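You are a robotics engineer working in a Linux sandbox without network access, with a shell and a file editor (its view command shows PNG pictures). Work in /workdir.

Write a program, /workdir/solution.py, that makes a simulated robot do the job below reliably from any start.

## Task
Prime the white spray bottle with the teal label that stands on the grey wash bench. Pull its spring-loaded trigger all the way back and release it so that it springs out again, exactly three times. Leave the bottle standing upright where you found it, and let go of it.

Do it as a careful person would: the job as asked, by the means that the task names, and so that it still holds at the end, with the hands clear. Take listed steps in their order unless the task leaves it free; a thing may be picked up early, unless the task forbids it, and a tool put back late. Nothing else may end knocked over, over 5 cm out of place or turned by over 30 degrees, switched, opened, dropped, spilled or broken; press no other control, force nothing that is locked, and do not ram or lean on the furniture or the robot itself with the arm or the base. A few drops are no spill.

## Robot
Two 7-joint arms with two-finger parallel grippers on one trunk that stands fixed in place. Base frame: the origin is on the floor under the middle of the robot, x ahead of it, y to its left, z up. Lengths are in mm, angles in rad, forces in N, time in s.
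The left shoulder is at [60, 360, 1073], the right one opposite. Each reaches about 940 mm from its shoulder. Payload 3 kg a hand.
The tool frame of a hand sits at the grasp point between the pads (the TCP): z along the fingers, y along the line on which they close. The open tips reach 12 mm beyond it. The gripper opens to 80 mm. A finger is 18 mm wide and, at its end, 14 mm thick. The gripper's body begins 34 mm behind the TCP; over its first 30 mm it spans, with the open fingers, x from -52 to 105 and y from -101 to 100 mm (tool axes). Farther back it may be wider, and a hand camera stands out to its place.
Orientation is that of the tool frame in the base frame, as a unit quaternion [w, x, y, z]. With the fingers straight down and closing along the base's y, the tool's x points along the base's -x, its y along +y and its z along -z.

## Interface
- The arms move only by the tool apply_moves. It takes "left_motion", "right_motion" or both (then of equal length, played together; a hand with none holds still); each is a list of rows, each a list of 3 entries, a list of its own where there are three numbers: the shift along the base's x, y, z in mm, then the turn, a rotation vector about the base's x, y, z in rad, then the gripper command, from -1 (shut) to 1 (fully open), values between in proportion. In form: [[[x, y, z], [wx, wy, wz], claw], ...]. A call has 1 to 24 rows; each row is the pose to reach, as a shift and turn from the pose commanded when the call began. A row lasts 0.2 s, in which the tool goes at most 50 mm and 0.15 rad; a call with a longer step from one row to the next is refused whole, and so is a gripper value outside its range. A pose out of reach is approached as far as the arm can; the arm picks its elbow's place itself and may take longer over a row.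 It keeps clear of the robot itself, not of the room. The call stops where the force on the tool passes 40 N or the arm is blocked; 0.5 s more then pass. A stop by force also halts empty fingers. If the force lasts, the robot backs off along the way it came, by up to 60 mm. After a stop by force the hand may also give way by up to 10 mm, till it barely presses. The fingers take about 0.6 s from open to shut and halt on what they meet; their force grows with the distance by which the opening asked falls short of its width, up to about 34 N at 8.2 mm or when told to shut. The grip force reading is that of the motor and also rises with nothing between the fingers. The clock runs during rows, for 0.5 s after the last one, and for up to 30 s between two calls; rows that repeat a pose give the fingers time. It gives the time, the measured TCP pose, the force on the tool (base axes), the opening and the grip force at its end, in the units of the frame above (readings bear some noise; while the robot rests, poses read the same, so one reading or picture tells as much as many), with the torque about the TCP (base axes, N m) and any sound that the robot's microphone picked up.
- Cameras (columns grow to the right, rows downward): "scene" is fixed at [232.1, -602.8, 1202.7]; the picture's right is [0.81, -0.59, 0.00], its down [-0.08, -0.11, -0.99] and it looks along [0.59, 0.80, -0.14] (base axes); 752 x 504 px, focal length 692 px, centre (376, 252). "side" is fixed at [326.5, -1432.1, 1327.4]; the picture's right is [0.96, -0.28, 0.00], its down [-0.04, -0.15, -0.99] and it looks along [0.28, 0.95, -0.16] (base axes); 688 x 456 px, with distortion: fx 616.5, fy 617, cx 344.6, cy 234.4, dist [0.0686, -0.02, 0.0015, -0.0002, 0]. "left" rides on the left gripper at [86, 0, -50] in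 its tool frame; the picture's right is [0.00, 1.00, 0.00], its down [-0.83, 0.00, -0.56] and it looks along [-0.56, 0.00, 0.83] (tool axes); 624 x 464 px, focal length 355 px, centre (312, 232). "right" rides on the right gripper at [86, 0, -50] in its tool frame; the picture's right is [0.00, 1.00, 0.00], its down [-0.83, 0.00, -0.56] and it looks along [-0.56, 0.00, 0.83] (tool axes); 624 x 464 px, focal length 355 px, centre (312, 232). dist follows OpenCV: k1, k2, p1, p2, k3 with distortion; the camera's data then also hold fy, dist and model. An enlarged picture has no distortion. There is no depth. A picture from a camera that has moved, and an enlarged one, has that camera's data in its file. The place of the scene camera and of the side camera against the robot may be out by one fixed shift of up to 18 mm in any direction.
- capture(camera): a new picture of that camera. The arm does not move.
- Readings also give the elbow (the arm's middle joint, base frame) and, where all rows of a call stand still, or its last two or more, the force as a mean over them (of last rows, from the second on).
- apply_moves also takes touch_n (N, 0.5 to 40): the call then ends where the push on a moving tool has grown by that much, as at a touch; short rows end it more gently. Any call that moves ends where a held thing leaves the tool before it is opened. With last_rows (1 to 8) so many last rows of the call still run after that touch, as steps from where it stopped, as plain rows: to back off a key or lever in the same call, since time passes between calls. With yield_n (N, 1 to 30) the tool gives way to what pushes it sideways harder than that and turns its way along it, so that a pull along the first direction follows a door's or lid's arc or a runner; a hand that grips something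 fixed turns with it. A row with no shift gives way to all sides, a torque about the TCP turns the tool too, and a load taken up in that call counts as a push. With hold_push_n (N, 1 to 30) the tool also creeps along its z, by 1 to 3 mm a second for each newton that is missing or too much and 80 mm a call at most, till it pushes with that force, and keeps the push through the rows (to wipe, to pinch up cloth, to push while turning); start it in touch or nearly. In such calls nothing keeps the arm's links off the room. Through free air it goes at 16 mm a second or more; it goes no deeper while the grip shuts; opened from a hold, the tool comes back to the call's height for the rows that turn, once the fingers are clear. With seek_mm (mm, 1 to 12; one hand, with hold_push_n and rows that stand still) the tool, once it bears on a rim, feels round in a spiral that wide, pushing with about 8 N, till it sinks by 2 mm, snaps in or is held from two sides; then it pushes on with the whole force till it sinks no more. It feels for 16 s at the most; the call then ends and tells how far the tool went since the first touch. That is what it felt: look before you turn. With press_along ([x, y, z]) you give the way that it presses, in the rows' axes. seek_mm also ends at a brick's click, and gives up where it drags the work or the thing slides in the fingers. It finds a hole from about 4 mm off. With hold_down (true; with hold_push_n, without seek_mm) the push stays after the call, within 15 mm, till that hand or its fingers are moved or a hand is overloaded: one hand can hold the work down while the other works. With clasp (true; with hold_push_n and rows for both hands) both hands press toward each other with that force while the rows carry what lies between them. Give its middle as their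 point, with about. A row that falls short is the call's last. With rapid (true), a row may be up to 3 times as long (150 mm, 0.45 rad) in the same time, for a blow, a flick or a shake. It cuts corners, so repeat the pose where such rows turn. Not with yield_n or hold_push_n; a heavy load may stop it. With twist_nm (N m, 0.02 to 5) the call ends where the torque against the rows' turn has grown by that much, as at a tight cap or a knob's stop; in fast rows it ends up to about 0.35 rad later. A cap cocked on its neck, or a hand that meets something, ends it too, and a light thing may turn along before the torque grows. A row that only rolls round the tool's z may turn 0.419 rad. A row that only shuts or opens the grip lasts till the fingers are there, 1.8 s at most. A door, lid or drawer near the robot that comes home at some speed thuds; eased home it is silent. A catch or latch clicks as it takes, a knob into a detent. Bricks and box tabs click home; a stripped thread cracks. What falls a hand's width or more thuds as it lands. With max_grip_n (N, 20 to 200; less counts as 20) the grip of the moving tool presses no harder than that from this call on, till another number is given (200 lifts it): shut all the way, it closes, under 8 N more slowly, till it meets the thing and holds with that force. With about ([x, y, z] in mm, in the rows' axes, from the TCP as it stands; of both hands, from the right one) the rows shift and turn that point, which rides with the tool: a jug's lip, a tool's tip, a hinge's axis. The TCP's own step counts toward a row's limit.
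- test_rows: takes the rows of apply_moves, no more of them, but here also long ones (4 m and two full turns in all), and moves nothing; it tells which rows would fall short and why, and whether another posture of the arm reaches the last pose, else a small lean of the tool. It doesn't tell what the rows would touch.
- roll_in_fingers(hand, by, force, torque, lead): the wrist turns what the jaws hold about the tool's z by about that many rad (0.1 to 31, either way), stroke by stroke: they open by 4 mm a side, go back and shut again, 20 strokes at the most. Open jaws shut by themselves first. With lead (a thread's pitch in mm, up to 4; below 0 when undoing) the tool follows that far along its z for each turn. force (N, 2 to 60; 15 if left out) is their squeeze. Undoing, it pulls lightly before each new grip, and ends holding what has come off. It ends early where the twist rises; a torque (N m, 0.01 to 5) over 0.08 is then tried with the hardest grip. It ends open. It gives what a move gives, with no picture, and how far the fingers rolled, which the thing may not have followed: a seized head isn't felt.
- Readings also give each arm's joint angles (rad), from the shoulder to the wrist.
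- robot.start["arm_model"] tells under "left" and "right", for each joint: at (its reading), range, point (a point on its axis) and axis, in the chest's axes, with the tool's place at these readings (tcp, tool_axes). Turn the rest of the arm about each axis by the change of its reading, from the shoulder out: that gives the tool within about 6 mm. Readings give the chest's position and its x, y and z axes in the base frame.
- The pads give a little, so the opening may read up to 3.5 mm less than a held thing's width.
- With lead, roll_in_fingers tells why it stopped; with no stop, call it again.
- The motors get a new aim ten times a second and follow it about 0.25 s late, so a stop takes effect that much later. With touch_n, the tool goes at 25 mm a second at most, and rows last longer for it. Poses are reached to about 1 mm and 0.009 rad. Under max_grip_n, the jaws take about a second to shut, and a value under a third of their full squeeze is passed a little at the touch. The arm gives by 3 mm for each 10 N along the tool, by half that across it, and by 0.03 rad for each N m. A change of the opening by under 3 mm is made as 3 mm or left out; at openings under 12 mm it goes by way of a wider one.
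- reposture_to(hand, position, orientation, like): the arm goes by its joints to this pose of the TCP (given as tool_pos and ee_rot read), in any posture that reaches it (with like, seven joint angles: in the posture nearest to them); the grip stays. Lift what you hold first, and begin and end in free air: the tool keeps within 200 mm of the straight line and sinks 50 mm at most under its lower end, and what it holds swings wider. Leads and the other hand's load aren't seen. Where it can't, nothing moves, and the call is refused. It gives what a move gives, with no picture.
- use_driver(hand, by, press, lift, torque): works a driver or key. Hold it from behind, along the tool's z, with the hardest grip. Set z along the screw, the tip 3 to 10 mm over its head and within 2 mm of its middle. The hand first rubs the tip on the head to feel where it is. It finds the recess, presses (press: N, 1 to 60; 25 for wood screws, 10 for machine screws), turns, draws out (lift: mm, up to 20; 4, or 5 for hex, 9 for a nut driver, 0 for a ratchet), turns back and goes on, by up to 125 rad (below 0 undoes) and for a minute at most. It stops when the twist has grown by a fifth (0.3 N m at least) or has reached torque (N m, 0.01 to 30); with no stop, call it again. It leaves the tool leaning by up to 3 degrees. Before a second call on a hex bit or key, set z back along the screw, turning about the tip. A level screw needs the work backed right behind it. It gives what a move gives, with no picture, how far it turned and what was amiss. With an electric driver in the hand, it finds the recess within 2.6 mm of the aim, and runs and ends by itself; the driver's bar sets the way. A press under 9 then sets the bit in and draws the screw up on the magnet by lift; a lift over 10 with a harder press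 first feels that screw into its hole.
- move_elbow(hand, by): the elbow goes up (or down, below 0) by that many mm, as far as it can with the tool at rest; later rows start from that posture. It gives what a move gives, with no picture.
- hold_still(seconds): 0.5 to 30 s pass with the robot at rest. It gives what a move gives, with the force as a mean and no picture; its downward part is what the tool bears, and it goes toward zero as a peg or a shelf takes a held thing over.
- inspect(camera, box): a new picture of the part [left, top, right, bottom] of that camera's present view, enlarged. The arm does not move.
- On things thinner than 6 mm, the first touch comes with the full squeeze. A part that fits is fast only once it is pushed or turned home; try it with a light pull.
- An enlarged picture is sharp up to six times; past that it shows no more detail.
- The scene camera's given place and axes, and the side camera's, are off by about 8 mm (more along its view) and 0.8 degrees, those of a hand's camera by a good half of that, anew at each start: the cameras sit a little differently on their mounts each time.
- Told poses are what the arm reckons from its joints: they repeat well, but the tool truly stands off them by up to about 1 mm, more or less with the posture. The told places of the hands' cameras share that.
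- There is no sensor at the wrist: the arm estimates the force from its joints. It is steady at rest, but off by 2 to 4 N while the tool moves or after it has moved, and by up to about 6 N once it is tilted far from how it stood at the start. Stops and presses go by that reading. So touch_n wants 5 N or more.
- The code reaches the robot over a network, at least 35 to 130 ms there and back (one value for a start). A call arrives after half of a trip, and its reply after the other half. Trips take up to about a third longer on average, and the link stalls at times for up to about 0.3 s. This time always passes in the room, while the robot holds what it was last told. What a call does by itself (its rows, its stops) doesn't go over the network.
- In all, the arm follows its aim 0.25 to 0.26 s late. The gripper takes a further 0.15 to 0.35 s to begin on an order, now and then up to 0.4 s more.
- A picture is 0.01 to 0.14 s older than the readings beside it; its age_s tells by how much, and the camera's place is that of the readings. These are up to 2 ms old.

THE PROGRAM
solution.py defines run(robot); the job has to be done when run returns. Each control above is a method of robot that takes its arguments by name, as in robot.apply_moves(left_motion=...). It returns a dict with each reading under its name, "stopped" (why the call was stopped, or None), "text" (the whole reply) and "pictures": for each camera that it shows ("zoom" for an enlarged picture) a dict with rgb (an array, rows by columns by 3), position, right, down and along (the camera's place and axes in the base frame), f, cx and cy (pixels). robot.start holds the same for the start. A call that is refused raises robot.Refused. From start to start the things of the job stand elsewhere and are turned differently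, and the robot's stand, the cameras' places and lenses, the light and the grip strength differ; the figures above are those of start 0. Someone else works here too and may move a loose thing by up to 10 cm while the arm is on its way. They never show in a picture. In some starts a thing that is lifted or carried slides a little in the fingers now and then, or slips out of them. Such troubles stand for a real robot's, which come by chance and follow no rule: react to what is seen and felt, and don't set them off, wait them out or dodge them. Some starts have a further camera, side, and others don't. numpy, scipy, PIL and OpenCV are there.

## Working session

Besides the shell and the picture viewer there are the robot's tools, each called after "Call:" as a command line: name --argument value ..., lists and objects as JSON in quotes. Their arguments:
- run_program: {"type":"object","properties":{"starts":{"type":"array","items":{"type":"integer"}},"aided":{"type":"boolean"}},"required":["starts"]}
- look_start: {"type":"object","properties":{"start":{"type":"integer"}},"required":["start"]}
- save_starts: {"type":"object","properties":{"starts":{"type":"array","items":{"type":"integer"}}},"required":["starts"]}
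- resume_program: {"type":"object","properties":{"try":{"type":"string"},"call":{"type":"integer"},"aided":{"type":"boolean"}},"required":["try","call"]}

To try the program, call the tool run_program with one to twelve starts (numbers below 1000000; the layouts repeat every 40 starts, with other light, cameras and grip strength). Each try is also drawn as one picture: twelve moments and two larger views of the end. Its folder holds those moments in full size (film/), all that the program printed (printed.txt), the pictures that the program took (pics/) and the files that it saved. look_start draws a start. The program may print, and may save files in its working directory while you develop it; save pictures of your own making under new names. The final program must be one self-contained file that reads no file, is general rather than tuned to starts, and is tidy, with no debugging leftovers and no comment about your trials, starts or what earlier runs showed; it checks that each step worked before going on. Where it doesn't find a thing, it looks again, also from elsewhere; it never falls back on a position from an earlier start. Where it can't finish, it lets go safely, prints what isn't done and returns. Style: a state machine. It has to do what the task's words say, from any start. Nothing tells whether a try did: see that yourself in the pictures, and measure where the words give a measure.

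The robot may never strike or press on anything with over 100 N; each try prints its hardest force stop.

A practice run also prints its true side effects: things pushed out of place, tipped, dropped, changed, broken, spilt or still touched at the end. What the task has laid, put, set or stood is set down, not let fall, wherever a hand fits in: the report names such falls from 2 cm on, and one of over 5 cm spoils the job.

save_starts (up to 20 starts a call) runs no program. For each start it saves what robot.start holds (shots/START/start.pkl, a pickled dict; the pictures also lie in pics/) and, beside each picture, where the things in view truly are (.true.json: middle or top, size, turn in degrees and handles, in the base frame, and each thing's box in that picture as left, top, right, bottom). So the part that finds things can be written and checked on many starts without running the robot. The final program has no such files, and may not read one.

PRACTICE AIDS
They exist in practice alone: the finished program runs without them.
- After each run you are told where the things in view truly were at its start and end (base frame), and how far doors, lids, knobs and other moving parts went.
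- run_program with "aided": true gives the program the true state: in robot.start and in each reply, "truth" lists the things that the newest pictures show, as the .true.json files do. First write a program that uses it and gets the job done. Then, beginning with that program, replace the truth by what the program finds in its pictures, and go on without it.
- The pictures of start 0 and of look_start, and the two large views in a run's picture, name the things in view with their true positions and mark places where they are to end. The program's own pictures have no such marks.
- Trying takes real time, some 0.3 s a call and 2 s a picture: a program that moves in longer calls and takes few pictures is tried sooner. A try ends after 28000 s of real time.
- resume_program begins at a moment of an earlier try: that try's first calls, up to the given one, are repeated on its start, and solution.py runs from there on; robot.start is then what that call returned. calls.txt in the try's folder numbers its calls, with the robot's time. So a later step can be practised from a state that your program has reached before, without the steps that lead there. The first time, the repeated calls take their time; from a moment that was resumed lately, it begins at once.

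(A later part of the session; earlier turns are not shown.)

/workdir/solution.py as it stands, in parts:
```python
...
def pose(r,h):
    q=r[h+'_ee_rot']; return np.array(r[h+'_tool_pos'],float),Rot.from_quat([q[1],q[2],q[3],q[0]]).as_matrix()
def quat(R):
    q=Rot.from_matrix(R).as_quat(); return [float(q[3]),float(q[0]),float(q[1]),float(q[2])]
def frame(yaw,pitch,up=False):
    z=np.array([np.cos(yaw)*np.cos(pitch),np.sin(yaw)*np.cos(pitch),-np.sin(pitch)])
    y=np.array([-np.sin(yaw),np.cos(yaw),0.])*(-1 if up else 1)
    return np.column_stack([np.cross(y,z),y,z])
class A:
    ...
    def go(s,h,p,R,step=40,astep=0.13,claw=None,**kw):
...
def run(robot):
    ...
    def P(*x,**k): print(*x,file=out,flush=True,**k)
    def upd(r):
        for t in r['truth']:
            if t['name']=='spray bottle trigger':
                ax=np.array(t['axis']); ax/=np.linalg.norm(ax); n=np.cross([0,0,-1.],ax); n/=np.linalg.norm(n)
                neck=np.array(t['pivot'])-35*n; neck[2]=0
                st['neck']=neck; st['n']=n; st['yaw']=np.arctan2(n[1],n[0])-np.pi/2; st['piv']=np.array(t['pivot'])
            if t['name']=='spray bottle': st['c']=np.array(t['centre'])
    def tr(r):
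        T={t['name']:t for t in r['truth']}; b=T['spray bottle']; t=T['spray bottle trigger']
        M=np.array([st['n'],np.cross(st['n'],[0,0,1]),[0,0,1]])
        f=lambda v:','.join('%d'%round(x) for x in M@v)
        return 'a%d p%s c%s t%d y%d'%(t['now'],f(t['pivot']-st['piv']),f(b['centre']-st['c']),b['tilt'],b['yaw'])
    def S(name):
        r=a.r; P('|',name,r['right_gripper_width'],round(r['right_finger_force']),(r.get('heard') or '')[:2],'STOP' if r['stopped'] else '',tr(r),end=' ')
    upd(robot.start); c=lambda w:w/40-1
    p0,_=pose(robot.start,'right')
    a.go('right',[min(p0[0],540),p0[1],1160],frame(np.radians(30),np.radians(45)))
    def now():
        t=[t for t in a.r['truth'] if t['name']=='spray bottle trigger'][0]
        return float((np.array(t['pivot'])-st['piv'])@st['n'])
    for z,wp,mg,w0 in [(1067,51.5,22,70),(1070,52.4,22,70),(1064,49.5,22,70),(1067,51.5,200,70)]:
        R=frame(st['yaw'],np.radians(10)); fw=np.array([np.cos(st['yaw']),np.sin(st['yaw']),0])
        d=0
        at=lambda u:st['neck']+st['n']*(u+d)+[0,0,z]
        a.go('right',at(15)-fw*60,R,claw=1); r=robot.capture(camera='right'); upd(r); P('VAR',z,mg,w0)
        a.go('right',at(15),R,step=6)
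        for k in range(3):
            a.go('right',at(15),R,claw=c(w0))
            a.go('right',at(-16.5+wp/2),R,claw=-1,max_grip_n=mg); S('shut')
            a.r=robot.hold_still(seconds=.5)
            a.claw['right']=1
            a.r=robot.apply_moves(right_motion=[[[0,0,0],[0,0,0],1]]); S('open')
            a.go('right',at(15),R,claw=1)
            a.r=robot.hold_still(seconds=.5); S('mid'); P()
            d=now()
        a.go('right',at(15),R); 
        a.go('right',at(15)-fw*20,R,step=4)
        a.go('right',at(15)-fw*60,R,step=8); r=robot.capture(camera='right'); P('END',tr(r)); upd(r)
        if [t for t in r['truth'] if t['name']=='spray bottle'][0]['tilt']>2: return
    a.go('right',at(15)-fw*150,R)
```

```bash
cd /workdir; for d in $(ls -d runs/* | tail -3); do echo $d; cat $d/out.txt; done
```

```text
runs/009_start11
VAR 1067 22 70
| shut 51.1 21 cl  a20 p-1,-1,1 c1,-1,0 t0 y-45 | open 80.0 0   a0 p2,-1,0 c2,-1,0 t0 y-45 | mid 80.0 0   a0 p2,-1,0 c2,-1,0 t0 y-45 
| shut 51.1 21 cl  a20 p1,-1,0 c2,-1,0 t0 y-45 | open 80.0 0   a0 p4,-1,0 c4,-1,0 t0 y-45 | mid 80.0 0   a0 p4,-1,0 c4,-1,0 t0 y-45 
| shut 50.7 20 cl  a20 p4,-1,1 c6,-1,0 t1 y-44 | open 80.0 1   a0 p8,-2,0 c8,-2,0 t0 y-44 | mid 79.6 0   a0 p8,-2,0 c8,-1,0 t0 y-44 
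END a0 p8,-2,0 c8,-1,0 t0 y-44
VAR 1070 22 70
| shut 52.3 21 cl  a20 p-1,-1,1 c1,-1,0 t1 y-44 | open 80.0 0   a0 p3,0,0 c2,-1,0 t0 y-44 | mid 80.0 0   a0 p3,0,0 c2,-1,0 t0 y-44 
| shut 52.6 20 cl  a20 p2,-1,0 c1,-1,0 t0 y-44 | open 79.6 0   a0 p4,-1,0 c3,-1,0 t0 y-44 | mid 79.6 0   a0 p4,-1,0 c3,-1,0 t0 y-44 
| shut 52.6 22 cl  a20 p2,-1,0 c2,-1,0 t0 y-44 | open 80.0 0   a0 p4,-1,0 c3,-1,0 t0 y-44 | mid 80.0 0   a0 p4,-1,0 c3,-1,0 t0 y-44 
END a0 p4,-1,0 c3,-1,0 t0 y-44
VAR 1064 22 70
| shut 49.9 22 cl  a20 p-1,-1,0 c0,0,0 t0 y-44 | open 79.6 0   a0 p1,-1,0 c1,0,0 t0 y-44 | mid 79.6 0   a0 p1,-1,0 c1,0,0 t0 y-44 
| shut 48.8 22 cl  a20 p2,1,2 c4,1,1 t1 y-44 | open 80.0 1   a0 p5,-1,1 c6,0,0 t0 y-44 | mid 79.6 0   a0 p6,-1,0 c7,0,0 t0 y-44 
| shut 49.5 19 cl  a20 p6,-1,0 c6,-1,0 t0 y-44 | open 79.6 0   a0 p8,-1,0 c7,0,0 t0 y-44 | mid 79.6 0   a0 p8,-1,0 c7,0,0 t0 y-44 
END a0 p8,-1,0 c7,0,0 t0 y-44
VAR 1067 200 70
| shut 51.1 25 cl  a20 p0,0,1 c2,-1,1 t1 y-43 | open 80.0 0   a0 p3,-1,0 c4,-1,0 t0 y-43 | mid 80.0 0   a0 p4,-1,0 c5,-1,0 t0 y-43 
| shut 50.3 25 cl  a20 p4,-1,2 c8,-1,1 t1 y-43 | open 80.0 1   a0 p7,-1,1 c10,-1,1 t1 y-43 | mid 79.6 0   a0 p11,-1,0 c12,0,0 t0 y-43 
| shut 50.7 25 cl  a20 p11,-1,1 c14,-1,1 t1 y-43 | open 80.0 1   a0 p14,-3,0 c16,-1,0 t0 y-44 | mid 79.6 0   a0 p16,-1,0 c16,-2,0 t0 y-44 
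END a0 p16,-1,0 c16,-2,0 t0 y-44
runs/009_start18
VAR 1067 22 70
| shut 50.0 0   a0 p0,0,0 c0,0,0 t0 y-45 | open 79.9 0   a0 p0,0,0 c0,0,0 t0 y-45 | mid 79.9 0   a0 p0,0,0 c0,0,0 t0 y-45 
| shut 50.3 0   a0 p0,0,0 c0,0,0 t0 y-45 | open 79.9 0   a0 p0,0,0 c0,0,0 t0 y-45 | mid 79.9 0   a0 p0,0,0 c0,0,0 t0 y-45 
| shut 50.3 0   a0 p0,0,0 c0,0,0 t0 y-45 | open 79.5 0   a0 p0,0,0 c0,0,0 t0 y-45 | mid 79.5 0   a0 p0,0,0 c0,0,0 t0 y-45 
END a0 p0,0,0 c0,0,0 t0 y-45
VAR 1070 22 70
| shut 49.6 0   a0 p0,0,0 c0,0,0 t0 y-45 | open 79.5 0   a0 p0,0,0 c0,0,0 t0 y-45 | mid 79.5 0   a0 p0,0,0 c0,0,0 t0 y-45 
| shut 48.5 0   a0 p0,0,0 c0,0,0 t0 y-45 | open 79.9 0   a0 p0,0,0 c0,0,0 t0 y-45 | mid 79.9 0   a0 p0,0,0 c0,0,0 t0 y-45 
| shut 46.6 0   a0 p0,0,0 c0,0,0 t0 y-45 | open 79.9 0   a0 p0,0,0 c0,0,0 t0 y-45 | mid 79.9 0   a0 p0,0,0 c0,0,0 t0 y-45 
END a0 p0,0,0 c0,0,0 t0 y-45
VAR 1064 22 70
| shut 46.6 0   a0 p0,0,0 c0,0,0 t0 y-45 | open 79.9 0   a0 p0,0,0 c0,0,0 t0 y-45 | mid 79.9 0   a0 p0,0,0 c0,0,0 t0 y-45 
| shut 30.0 0   a0 p0,0,0 c0,0,0 t0 y-45 | open 79.9 0   a0 p0,0,0 c0,0,0 t0 y-45 | mid 79.9 0   a0 p0,0,0 c0,0,0 t0 y-45 
| shut 45.1 0   a0 p0,0,0 c0,0,0 t0 y-45 | open 79.5 0   a0 p0,0,0 c0,0,0 t0 y-45 | mid 79.5 0   a0 p0,0,0 c0,0,0 t0 y-45 
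END a0 p0,0,0 c0,0,0 t0 y-45
VAR 1067 200 70
| shut 0.0 30   a0 p0,0,0 c0,0,0 t0 y-45 | open 79.9 0   a0 p0,0,0 c0,0,0 t0 y-45 | mid 79.9 0   a0 p0,0,0 c0,0,0 t0 y-45 
| shut 0.0 27   a0 p0,0,0 c0,0,0 t0 y-45 | open 79.5 0   a0 p0,0,0 c0,0,0 t0 y-45 | mid 79.5 0   a0 p0,0,0 c0,0,0 t0 y-45 
| shut 0.0 30   a0 p0,0,0 c0,0,0 t0 y-45 | open 79.9 0   a0 p0,0,0 c0,0,0 t0 y-45 | mid 79.9 0   a0 p0,0,0 c0,0,0 t0 y-45 
END a0 p0,0,0 c0,0,0 t0 y-45
runs/009_start28
VAR 1067 22 70
| shut 51.2 20 cl  a20 p0,0,1 c1,0,0 t1 y-45 | open 80.0 0   a0 p4,-1,0 c4,-1,0 t0 y-45 | mid 80.0 0   a0 p5,-1,0 c5,-1,0 t0 y-45 
| shut 51.1 11 cl  a20 p4,-1,1 c5,-1,0 t1 y-45 | open 80.0 0   a0 p7,-1,0 c7,-1,0 t0 y-45 | mid 80.0 0   a0 p7,-1,0 c7,-1,0 t0 y-45 
| shut 53.8 10 cl  a15 p4,-3,1 c6,-1,0 t1 y-44 | open 79.6 0   a0 p9,-2,0 c9,-2,0 t0 y-44 | mid 79.6 0   a0 p9,-2,0 c9,-2,0 t0 y-44 
END a0 p9,-2,0 c9,-2,0 t0 y-44
VAR 1070 22 70
| shut 52.3 14 cl  a20 p-1,-1,0 c0,0,0 t0 y-44 | open 80.0 0   a0 p1,-1,0 c1,0,0 t0 y-44 | mid 80.0 0   a0 p1,-1,0 c1,0,0 t0 y-44 
| shut 52.7 14 cl  a20 p1,-1,0 c1,-1,0 t0 y-44 | open 79.6 0   a0 p2,-1,0 c2,-1,0 t0 y-44 | mid 79.6 0   a0 p2,-1,0 c2,-1,0 t0 y-44 
| shut 52.2 20 cl  a20 p3,-1,1 c5,-1,0 t1 y-44 | open 80.0 0   a0 p6,-1,0 c6,-1,0 t0 y-44 | mid 80.0 0   a0 p6,-1,0 c6,-1,0 t0 y-44 
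END a0 p6,-1,0 c6,-1,0 t0 y-44
VAR 1064 22 70
| shut 52.6 10 cl  a14 p-2,-1,1 c-1,0,0 t1 y-44 | open 80.0 0   a0 p2,-1,0 c1,0,0 t0 y-44 | mid 80.0 0   a0 p2,-1,0 c1,0,0 t0 y-44 
| shut 49.7 10 cl  a20 p2,-1,0 c3,0,0 t0 y-43 | open 80.0 0   a0 p3,-1,0 c4,-1,0 t0 y-44 | mid 80.0 0   a0 p3,-1,0 c4,-1,0 t0 y-44 
| shut 48.8 18 cl  a20 p3,-1,1 c4,-1,0 t1 y-43 | open 79.8 1   a0 p6,-1,0 c6,-1,0 t0 y-44 | mid 79.6 0   a0 p6,-1,0 c6,-1,0 t0 y-44 
END a0 p6,-1,0 c6,-1,0 t0 y-44
VAR 1067 200 70
| shut 50.5 34 cl  a20 p0,0,1 c1,0,1 t1 y-43 | open 80.0 0   a0 p4,-1,0 c4,-1,0 t0 y-43 | mid 80.0 0   a0 p4,-1,0 c5,-1,0 t0 y-43 
| shut 50.2 34 cl  a20 p4,-1,2 c6,-1,1 t1 y-43 | open 80.0 0   a0 p7,-1,1 c9,-1,1 t1 y-43 | mid 80.0 0   a0 p12,-2,0 c12,0,0 t0 y-43 
| shut 50.6 34 cl  a20 p12,-2,0 c12,0,0 t0 y-43 | open 79.8 1   a0 p15,0,1 c16,0,0 t1 y-43 | mid 79.6 0   a0 p18,-1,0 c18,0,0 t0 y-43 
END a0 p18,-1,0 c18,0,0 t0 y-43
```

View /workdir/runs/009_start18/film.png

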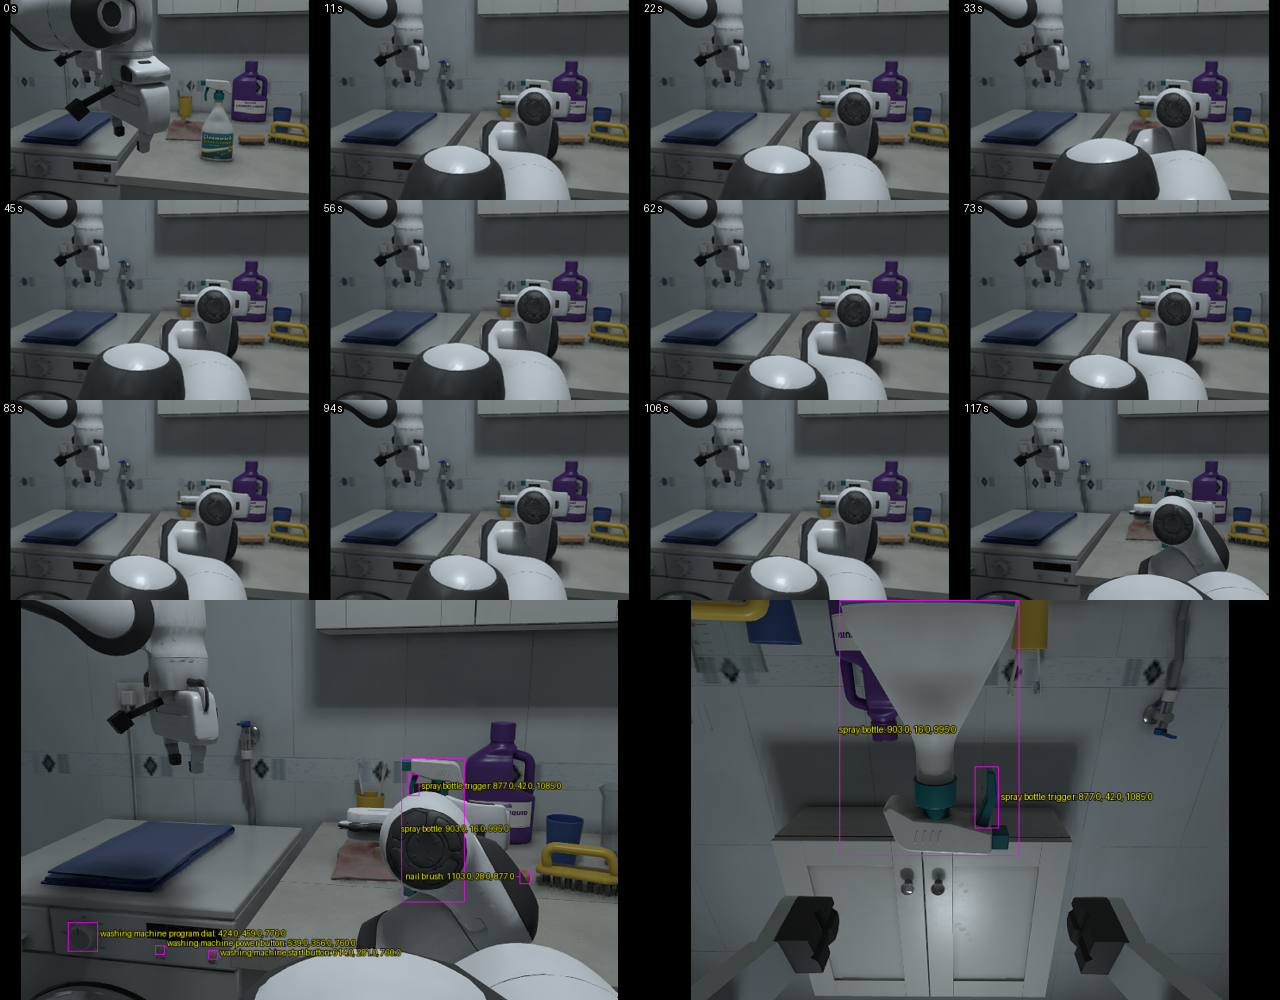

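```bash
cd /workdir; python3 - <<'E'
s=open('solution.py').read()
i=s.index("    p0,_=pose(robot.start,'right')")
s=s[:i]+'''    def now():
        t=[t for t in a.r['truth'] if t['name']=='spray bottle trigger'][0]
        return float((np.array(t['pivot'])-st['piv'])@st['n'])
    def poll(n):
        v=[]
        for _ in range(n):
            r=robot.test_rows(right_motion=[[[0,0,0],[0,0,0],1]])
            v.append('%d'%[t for t in r['truth'] if t['name']=='spray bottle trigger'][0]['now']+(r.get('heard') or ''))
        P('<'+' '.join(v)+'>',end=' ')
    def J(n): P(n,a.r['time'],a.r['right_tool_pos'],a.r['right_joint angles'],a.r['right_elbow'],a.r['stopped'])
    a.go('right',[600,-250,1230],frame(np.radians(35),np.radians(50))); J('survey'); robot.capture(camera='right')
    R=frame(st['yaw'],np.radians(25)); p=st['neck']+st['n']*15+[0,0,1070]-R[:,2]*200
    a.r=robot.reposture_to(hand='right',position=p.tolist(),orientation=quat(R),like=[0.4,0.3,-0.1,1.8,1.8,0.5,-1.9]); J('view'); robot.capture(camera='right')
    r=robot.test_rows(right_motion=[[(R[:,2]*200).tolist(),[0,0,0],1],[(R[:,2]*300).tolist(),[0,0,0],1]]); P({k:v for k,v in r.items() if k!='truth'})
    r=robot.test_rows(right_motion=[[(R[:,2]*100).tolist(),[0,0,0],1]]); P({k:v for k,v in r.items() if k!='truth'})
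    for z,wp,mg,w0,lead in [(1070,52.4,22,70,0),(1070,52.4,30,70,0),(1070,52.4,200,70,1)]:
        R=frame(st['yaw'],np.radians(10)); fw=np.array([np.cos(st['yaw']),np.sin(st['yaw']),0])
        d=0
        at=lambda u:st['neck']+st['n']*(u+d)+[0,0,z]
        a.go('right',at(15)-fw*60,R,claw=1); r=robot.capture(camera='right'); upd(r); P('VAR',z,mg,w0,lead)
        a.go('right',at(15),R,step=6); J('in')
        for k in range(3):
            a.go('right',at(15),R,claw=c(w0))
            sh=-st['n']*(15+16.5-wp/2)
            rows=[[(sh*.4).tolist(),[0,0,0],c(w0)]]*lead+[[sh.tolist(),[0,0,0],-1]]
            a.r=robot.apply_moves(right_motion=rows,max_grip_n=mg); S('shut'); poll(8)
            a.r=robot.hold_still(seconds=.5); P(a.r.get('heard'),a.r['right_gripper_width'],a.r['right_finger_force'],end=' ')
            a.claw['right']=1
            a.r=robot.apply_moves(right_motion=[[[0,0,0],[0,0,0],1]]); P(a.r.get('heard'),end=' ')
            a.go('right',at(15),R,claw=1)
            a.r=robot.hold_still(seconds=.5); S('mid'); P()
            d=now()
        a.go('right',at(15),R); 
        a.go('right',at(15)-fw*20,R,step=4)
        a.go('right',at(15)-fw*60,R,step=8); r=robot.capture(camera='right'); P('END',tr(r)); upd(r)
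        if [t for t in r['truth'] if t['name']=='spray bottle'][0]['tilt']>2: return
    a.go('right',at(15)-fw*150,R)
'''
open('solution.py','w').write(s)
E
```

```text
(no output)
```

Call:
run_program --starts '[28,18]' --aided true

```text
start 28: the program ran to its end; ended at 108 s after 154 calls; force stops 0; side effects: none; picture: runs/010_start28/film.png
truly, at the start (base frame, mm): spray bottle trigger middle [807.0, 42.0, 1085.0], turned to -0.0 degrees (shut 0.0, open 20.0); spray bottle middle [833.0, 16.0, 995.0], turned -45.0 degrees; washing machine start button middle [543.0, 281.0, 760.0], slid to -0.0 (shut 0.0, open 2.0); washing machine power button middle [469.0, 356.0, 760.0], slid to -0.0 (shut 0.0, open 2.0)
truly, at the end (base frame, mm): spray bottle trigger middle [794.0, 52.0, 1085.0], turned to -0.0 degrees (shut 0.0, open 20.0); spray bottle middle [820.0, 26.0, 995.0], turned -44.0 degrees; nail brush middle [1032.0, 28.0, 877.0], turned -35.0 degrees; washing machine start button middle [543.0, 281.0, 760.0], slid to -0.0 (shut 0.0, open 2.0); washing machine power button middle [469.0, 356.0, 760.0], slid to -0.0 (shut 0.0, open 2.0)
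truly, parts that move: spray bottle trigger turns from 0 (shut) to 20 (open) degrees: -0 at the start, -0 to 20 on the way, -0 at the end; washing machine start button slides from 0 (shut) to 2 (open) mm: -0 at the start, -0 to -0 on the way, -0 at the end; washing machine power button slides from 0 (shut) to 2 (open) mm: -0 at the start, -0 to -0 on the way, -0 at the end

start 18: the program ran to its end; ended at 106 s after 154 calls; force stops 0; side effects: none; picture: runs/010_start18/film.png
truly, at the start (base frame, mm): spray bottle trigger middle [877.0, 42.0, 1085.0], turned to -0.0 degrees (shut 0.0, open 20.0); washing machine start button middle [614.0, 281.0, 760.0], slid to -0.0 (shut 0.0, open 2.0); washing machine power button middle [539.0, 356.0, 760.0], slid to -0.0 (shut 0.0, open 2.0); spray bottle middle [903.0, 16.0, 995.0], turned -45.0 degrees; washing machine program dial middle [424.0, 459.0, 776.0], turned to -0.0 degrees (shut 0.0, open 315.0)
truly, at the end (base frame, mm): spray bottle trigger middle [867.0, 49.0, 1085.0], turned to -0.0 degrees (shut 0.0, open 20.0); spray bottle middle [893.0, 23.0, 995.0], turned -45.0 degrees; washing machine start button middle [614.0, 281.0, 760.0], slid to -0.0 (shut 0.0, open 2.0); nail brush middle [1103.0, 28.0, 877.0], turned -35.0 degrees; washing machine power button middle [539.0, 356.0, 760.0], slid to -0.0 (shut 0.0, open 2.0); washing machine program dial middle [424.0, 459.0, 776.0], turned to -0.0 degrees (shut 0.0, open 315.0)
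truly, parts that move: spray bottle trigger turns from 0 (shut) to 20 (open) degrees: -0 at the start, -0 to 20 on the way, -0 at the end; washing machine start button slides from 0 (shut) to 2 (open) mm: -0 at the start, -0 to -0 on the way, -0 at the end; washing machine power button slides from 0 (shut) to 2 (open) mm: -0 at the start, -0 to -0 on the way, -0 at the end; washing machine program dial turns from 0 (shut) to 315 (open) degrees: -0 at the start, -0 to -0 on the way, -0 at the end
```

```bash
cd /workdir; for d in $(ls -d runs/* | tail -2); do echo $d; cat $d/out.txt; done
```

```text
runs/010_start18
survey 2.2 [600.0, -250.0, 1230.1] [0.429, -0.358, -0.248, 2.267, 0.349, 0.611, -0.672] [35.9, -392.9, 1397.2] None
view 4.7 [766.3, -103.3, 1154.5] [0.482, 0.293, -0.15, 1.744, 1.574, 0.421, -1.73] [216.1, -292.0, 1351.9] None
{'stopped': None, 'text': 'right hand would fall short: row 2 (row 2: the arm is stretched; short by 75.0 mm and 0.0 rad; no clear posture reaches the last pose from here)', 'right hand would fall short': 'row 2 (row 2: the arm is stretched; short by 75.0 mm and 0.0 rad; no clear posture reaches the last pose from here)', 'pictures': {}}
{'stopped': None, 'text': 'every row is in reach', 'every row is in reach': '', 'pictures': {}}
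VAR 1070 22 70 0
in 9.6 [893.7, 25.7, 1069.7] [0.503, 1.023, -0.126, 0.846, 1.936, 0.389, -1.911] [338.8, -219.0, 1168.1] None
| shut 54.8 11 cl  a16 p-3,0,1 c-1,0,0 t1 y-45 <19 19 20 20 20 20 20 20> None 52.5 19.4 None | mid 79.5 0   a0 p0,0,0 c0,0,0 t0 y-45 
| shut 52.2 19 cl  a20 p0,0,1 c2,-1,1 t1 y-45 <20 20 20 20 20 20 20 20> None 52.2 19.4 None | mid 79.9 0   a0 p5,-1,0 c5,-1,0 t0 y-45 
| shut 53.3 12 cl  a19 p5,-1,0 c5,-1,0 t0 y-45 <19 20 20 20 20 20 20 20> None 52.9 19.2 None | mid 79.9 0   a0 p5,-1,0 c5,-1,0 t0 y-45 
END a0 p5,-1,0 c5,-1,0 t0 y-45
VAR 1070 30 70 0
in 42.9 [889.9, 27.8, 1070.0] [0.513, 1.004, -0.141, 0.88, 1.962, 0.41, -1.934] [336.0, -218.0, 1174.2] None
| shut 52.9 22 cl  a20 p-1,-1,0 c0,0,0 t0 y-45 <20 20 20 20 20 20 20 20> None 52.9 27.3 None | mid 79.9 0   a0 p1,-1,0 c1,-1,0 t0 y-45 
| shut 52.9 20 cl  a20 p-1,-1,0 c0,0,0 t0 y-44 <20 20 20 20 20 20 20 20> None 52.5 26.6 None | mid 79.5 0   a0 p1,-1,0 c1,-1,0 t0 y-45 
| shut 52.9 27 cl  a20 p1,-1,0 c1,-1,0 t0 y-44 <20 20 20 20 20 20 20 20> None 52.9 26.8 None | mid 79.9 0   a0 p1,-1,0 c1,-1,0 t0 y-44 
END a0 p1,-1,0 c1,-1,0 t0 y-44
VAR 1070 200 70 1
in 74.9 [890.1, 27.6, 1069.8] [0.504, 1.005, -0.12, 0.873, 1.944, 0.393, -1.925] [336.9, -219.0, 1173.0] None
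| shut 52.5 40 cl  a20 p0,0,1 c1,0,0 t1 y-44 <20 20 20 20 20 20 20 20> None 52.5 38.7 None | mid 79.9 0   a0 p4,-1,0 c4,-1,0 t0 y-45 
| shut 52.5 40 cl  a20 p3,-1,0 c4,-1,0 t0 y-45 <20 20 20 20 20 20 20 20> None 52.5 39.1 None | mid 79.5 0   a0 p4,-1,0 c4,-1,0 t0 y-45 
| shut 52.5 39 cl  a20 p3,-1,1 c4,-1,0 t1 y-45 <20 20 20 20 20 20 20 20> None 52.5 38.6 None | mid 79.5 0   a0 p6,-1,0 c6,-1,0 t0 y-45 
END a0 p6,-1,0 c6,-1,0 t0 y-45
runs/010_start28
survey 2.2 [600.0, -250.4, 1230.2] [0.3, -0.349, -0.133, 2.26, 0.407, 0.628, -0.709] [33.0, -380.3, 1398.0] None
view 5.0 [695.6, -103.1, 1154.4] [0.504, 0.101, -0.108, 1.977, 1.696, 0.36, -1.864] [164.1, -313.2, 1379.1] None
{'stopped': None, 'text': 'every row is in reach', 'every row is in reach': '', 'pictures': {}}
{'stopped': None, 'text': 'every row is in reach', 'every row is in reach': '', 'pictures': {}}
VAR 1070 22 70 0
in 10.6 [824.0, 24.3, 1069.1] [0.578, 0.719, -0.162, 1.316, 2.274, 0.457, -2.276] [293.0, -223.9, 1256.9] None
| shut 52.9 14 cl  a20 p-1,-1,0 c0,0,0 t0 y-45 <20 20 20 20 20 20 20 20> None 52.7 20.2 None | mid 79.7 0   a0 p1,-1,0 c1,-1,0 t0 y-45 
| shut 52.6 16 cl  a20 p1,-1,0 c1,-1,0 t0 y-45 <20 20 20 20 20 20 20 20> None 52.6 20.6 None | mid 79.4 0   a0 p2,-1,0 c1,0,0 t0 y-45 
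| shut 52.4 14 cl  a20 p2,-1,0 c2,-1,0 t0 y-45 <20 20 20 20 20 20 20 20> None 52.3 20.7 None | mid 80.0 0   a0 p4,-1,0 c4,-1,0 t0 y-45 
END a0 p4,-1,0 c4,-1,0 t0 y-45
VAR 1070 30 70 0
in 44.1 [820.0, 27.6, 1069.3] [0.581, 0.712, -0.159, 1.326, 2.274, 0.463, -2.278] [291.0, -224.0, 1259.1] None
| shut 52.6 30 cl  a20 p0,0,0 c1,0,0 t0 y-44 <20 20 20 20 20 20 20 20> None 52.6 30.0 None | mid 79.6 0   a0 p1,-1,0 c1,0,0 t0 y-44 
| shut 52.0 31 cl  a20 p1,0,1 c4,-1,0 t1 y-44 <20 20 20 20 20 20 20 20> None 52.0 30.4 None | mid 80.0 0   a0 p6,1,0 c7,0,0 t0 y-44 
| shut 52.6 31 cl  a20 p6,1,0 c7,0,0 t0 y-44 <20 20 20 20 20 20 20 20> None 52.6 30.3 None | mid 79.6 0   a0 p7,0,0 c8,0,0 t0 y-44 
END a0 p7,0,0 c8,0,0 t0 y-44
VAR 1070 200 70 1
in 77.3 [814.9, 32.6, 1070.5] [0.588, 0.703, -0.157, 1.337, 2.278, 0.457, -2.29] [289.1, -223.1, 1261.0] None
| shut 52.4 34 cl  a20 p0,0,1 c1,-1,0 t1 y-44 <20 20 20 20 20 20 20 20> None 52.4 34.4 None | mid 80.0 0   a0 p4,-1,0 c2,-1,0 t0 y-44 
| shut 52.7 34 cl  a20 p4,-1,0 c4,-1,0 t0 y-44 <20 20 20 20 20 20 20 20> None 52.7 33.6 None | mid 79.7 0   a0 p5,-1,0 c4,-1,0 t0 y-44 
| shut 52.6 34 cl  a20 p5,-1,0 c4,-1,0 t0 y-44 <20 20 20 20 20 20 20 20> None 52.6 33.6 None | mid 79.4 0   a0 p5,-1,0 c4,-1,0 t0 y-44 
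END a0 p5,-1,0 c4,-1,0 t0 y-44
```

```bash
cd /workdir; cat > dev/pads.py <<'E'
import sys,pickle,glob,cv2,numpy as np
sys.path.insert(0,'dev'); from lib import *; from mont import mont
from scipy import ndimage as ndi
def pads(pic):
    g=cv2.GaussianBlur(pic['rgb'].astype(np.float32).mean(2),(0,0),1.0)
    H,W=g.shape; out=[]; M=np.zeros((H,W),bool)
    for s in (-1,1):
        u=int(pic['cx']+s*pic['f']*0.50); v=int(pic['cy']+pic['f']*0.455); r=int(pic['f']*0.02)
        lev=np.median(g[v-r:v+r,max(0,u-r):u+r])
        m=ndi.binary_opening(g<lev*1.5+4,iterations=2)
        lab,_=ndi.label(m); b=lab==lab[v,u]; M|=b
        rows,cols=np.nonzero(b)
        inner=cols.max()+1 if s<0 else cols.min()
        cc=np.arange(int(inner+s*pic['f']*0.06),int(inner+s*pic['f']*0.13),s)
        top=np.median(b[:,cc].argmax(0))
        out+=[(inner-pic['cx'])/pic['f'],(top-pic['cy'])/pic['f'],lev]
    return out,M
if __name__=='__main__':
    ims=[];F=[]
    for d in sorted(glob.glob('runs/006*')):
        for n,r,m in pickle.load(open(d+'/log.pkl','rb')):
            if n=='fingers':
                p=r['pictures']['zoom']; o,M=pads(p); F.append(o); P,R=pose(m,'right')
                print(d,np.round(o,4),m['right_gripper_width'],(R.T@(p['position']-P)).round(1),(R.T@p['along']).round(3))
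                im=cv2.convertScaleAbs(p['rgb'][...,::-1],alpha=2); cs,_=cv2.findContours(M.astype(np.uint8),cv2.RETR_LIST,1); cv2.drawContours(im,cs,-1,(0,0,255),1); ims.append(im[200:])
    F=np.array(F); print(F.mean(0).round(4),F.std(0).round(4))
    cv2.imwrite('dev/m.png',np.vstack([np.hstack(ims[i:i+2]) for i in range(0,10,2)]))
E
python3 dev/pads.py
```

```text
runs/006_start1 [ 0.6531 -0.3182 57.8601  0.358   0.2784 32.6787] 79.9 [ 86.9  -0.  -50.5] [-0.564 -0.002  0.826]
runs/006_start10 [-0.3831  0.2973 46.3982  0.4124  0.2973 26.3698] 80.0 [ 86.3   0.7 -50.7] [-0.563  0.001  0.826]
runs/006_start11 [-0.4187  0.3151 19.7829  0.4166  0.3328 23.9132] 80.0 [ 86.   -0.5 -50.5] [-0.561 -0.001  0.828]
runs/006_start14 [-0.3936  0.2952 34.9171  0.3328  0.2994 32.7847] 79.9 [ 86.4   0.1 -51. ] [-0.562  0.002  0.827]
runs/006_start18 [-0.3977  0.3182 17.8001  0.3538  0.3203 18.3224] 79.9 [ 86.3  -0.3 -50.8] [-0.563  0.001  0.827]
runs/006_start2 [-0.3915  0.3266 16.2512  0.4061  0.3224 20.4364] 80.0 [ 86.3   0.3 -50.4] [-0.562  0.001  0.827]
runs/006_start20 [-0.3915  0.3287 15.6659  0.4354  0.3266 18.6045] 80.1 [ 86.6   0.1 -49.9] [-0.563  0.001  0.827]
runs/006_start28 [-0.4082  0.3789 21.7968  0.425   0.3789 28.2259] 80.0 [ 86.2   0.3 -50. ] [-0.562 -0.     0.827]
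runs/006_start4 [-0.3601  0.3433 20.2561  0.427   0.3391 24.1419] 80.1 [ 85.9  -0.1 -50.8] [-0.563 -0.001  0.826]
runs/006_start5 [-0.3538  0.3318 23.4159  0.3726  0.3287 24.7377] 80.0 [ 87.   -0.8 -50.3] [-0.56   0.001  0.828]
[-0.2845  0.2617 27.4144  0.394   0.3224 25.0215] [ 0.3131  0.1946 13.6225  0.0345  0.026   4.9005]
```

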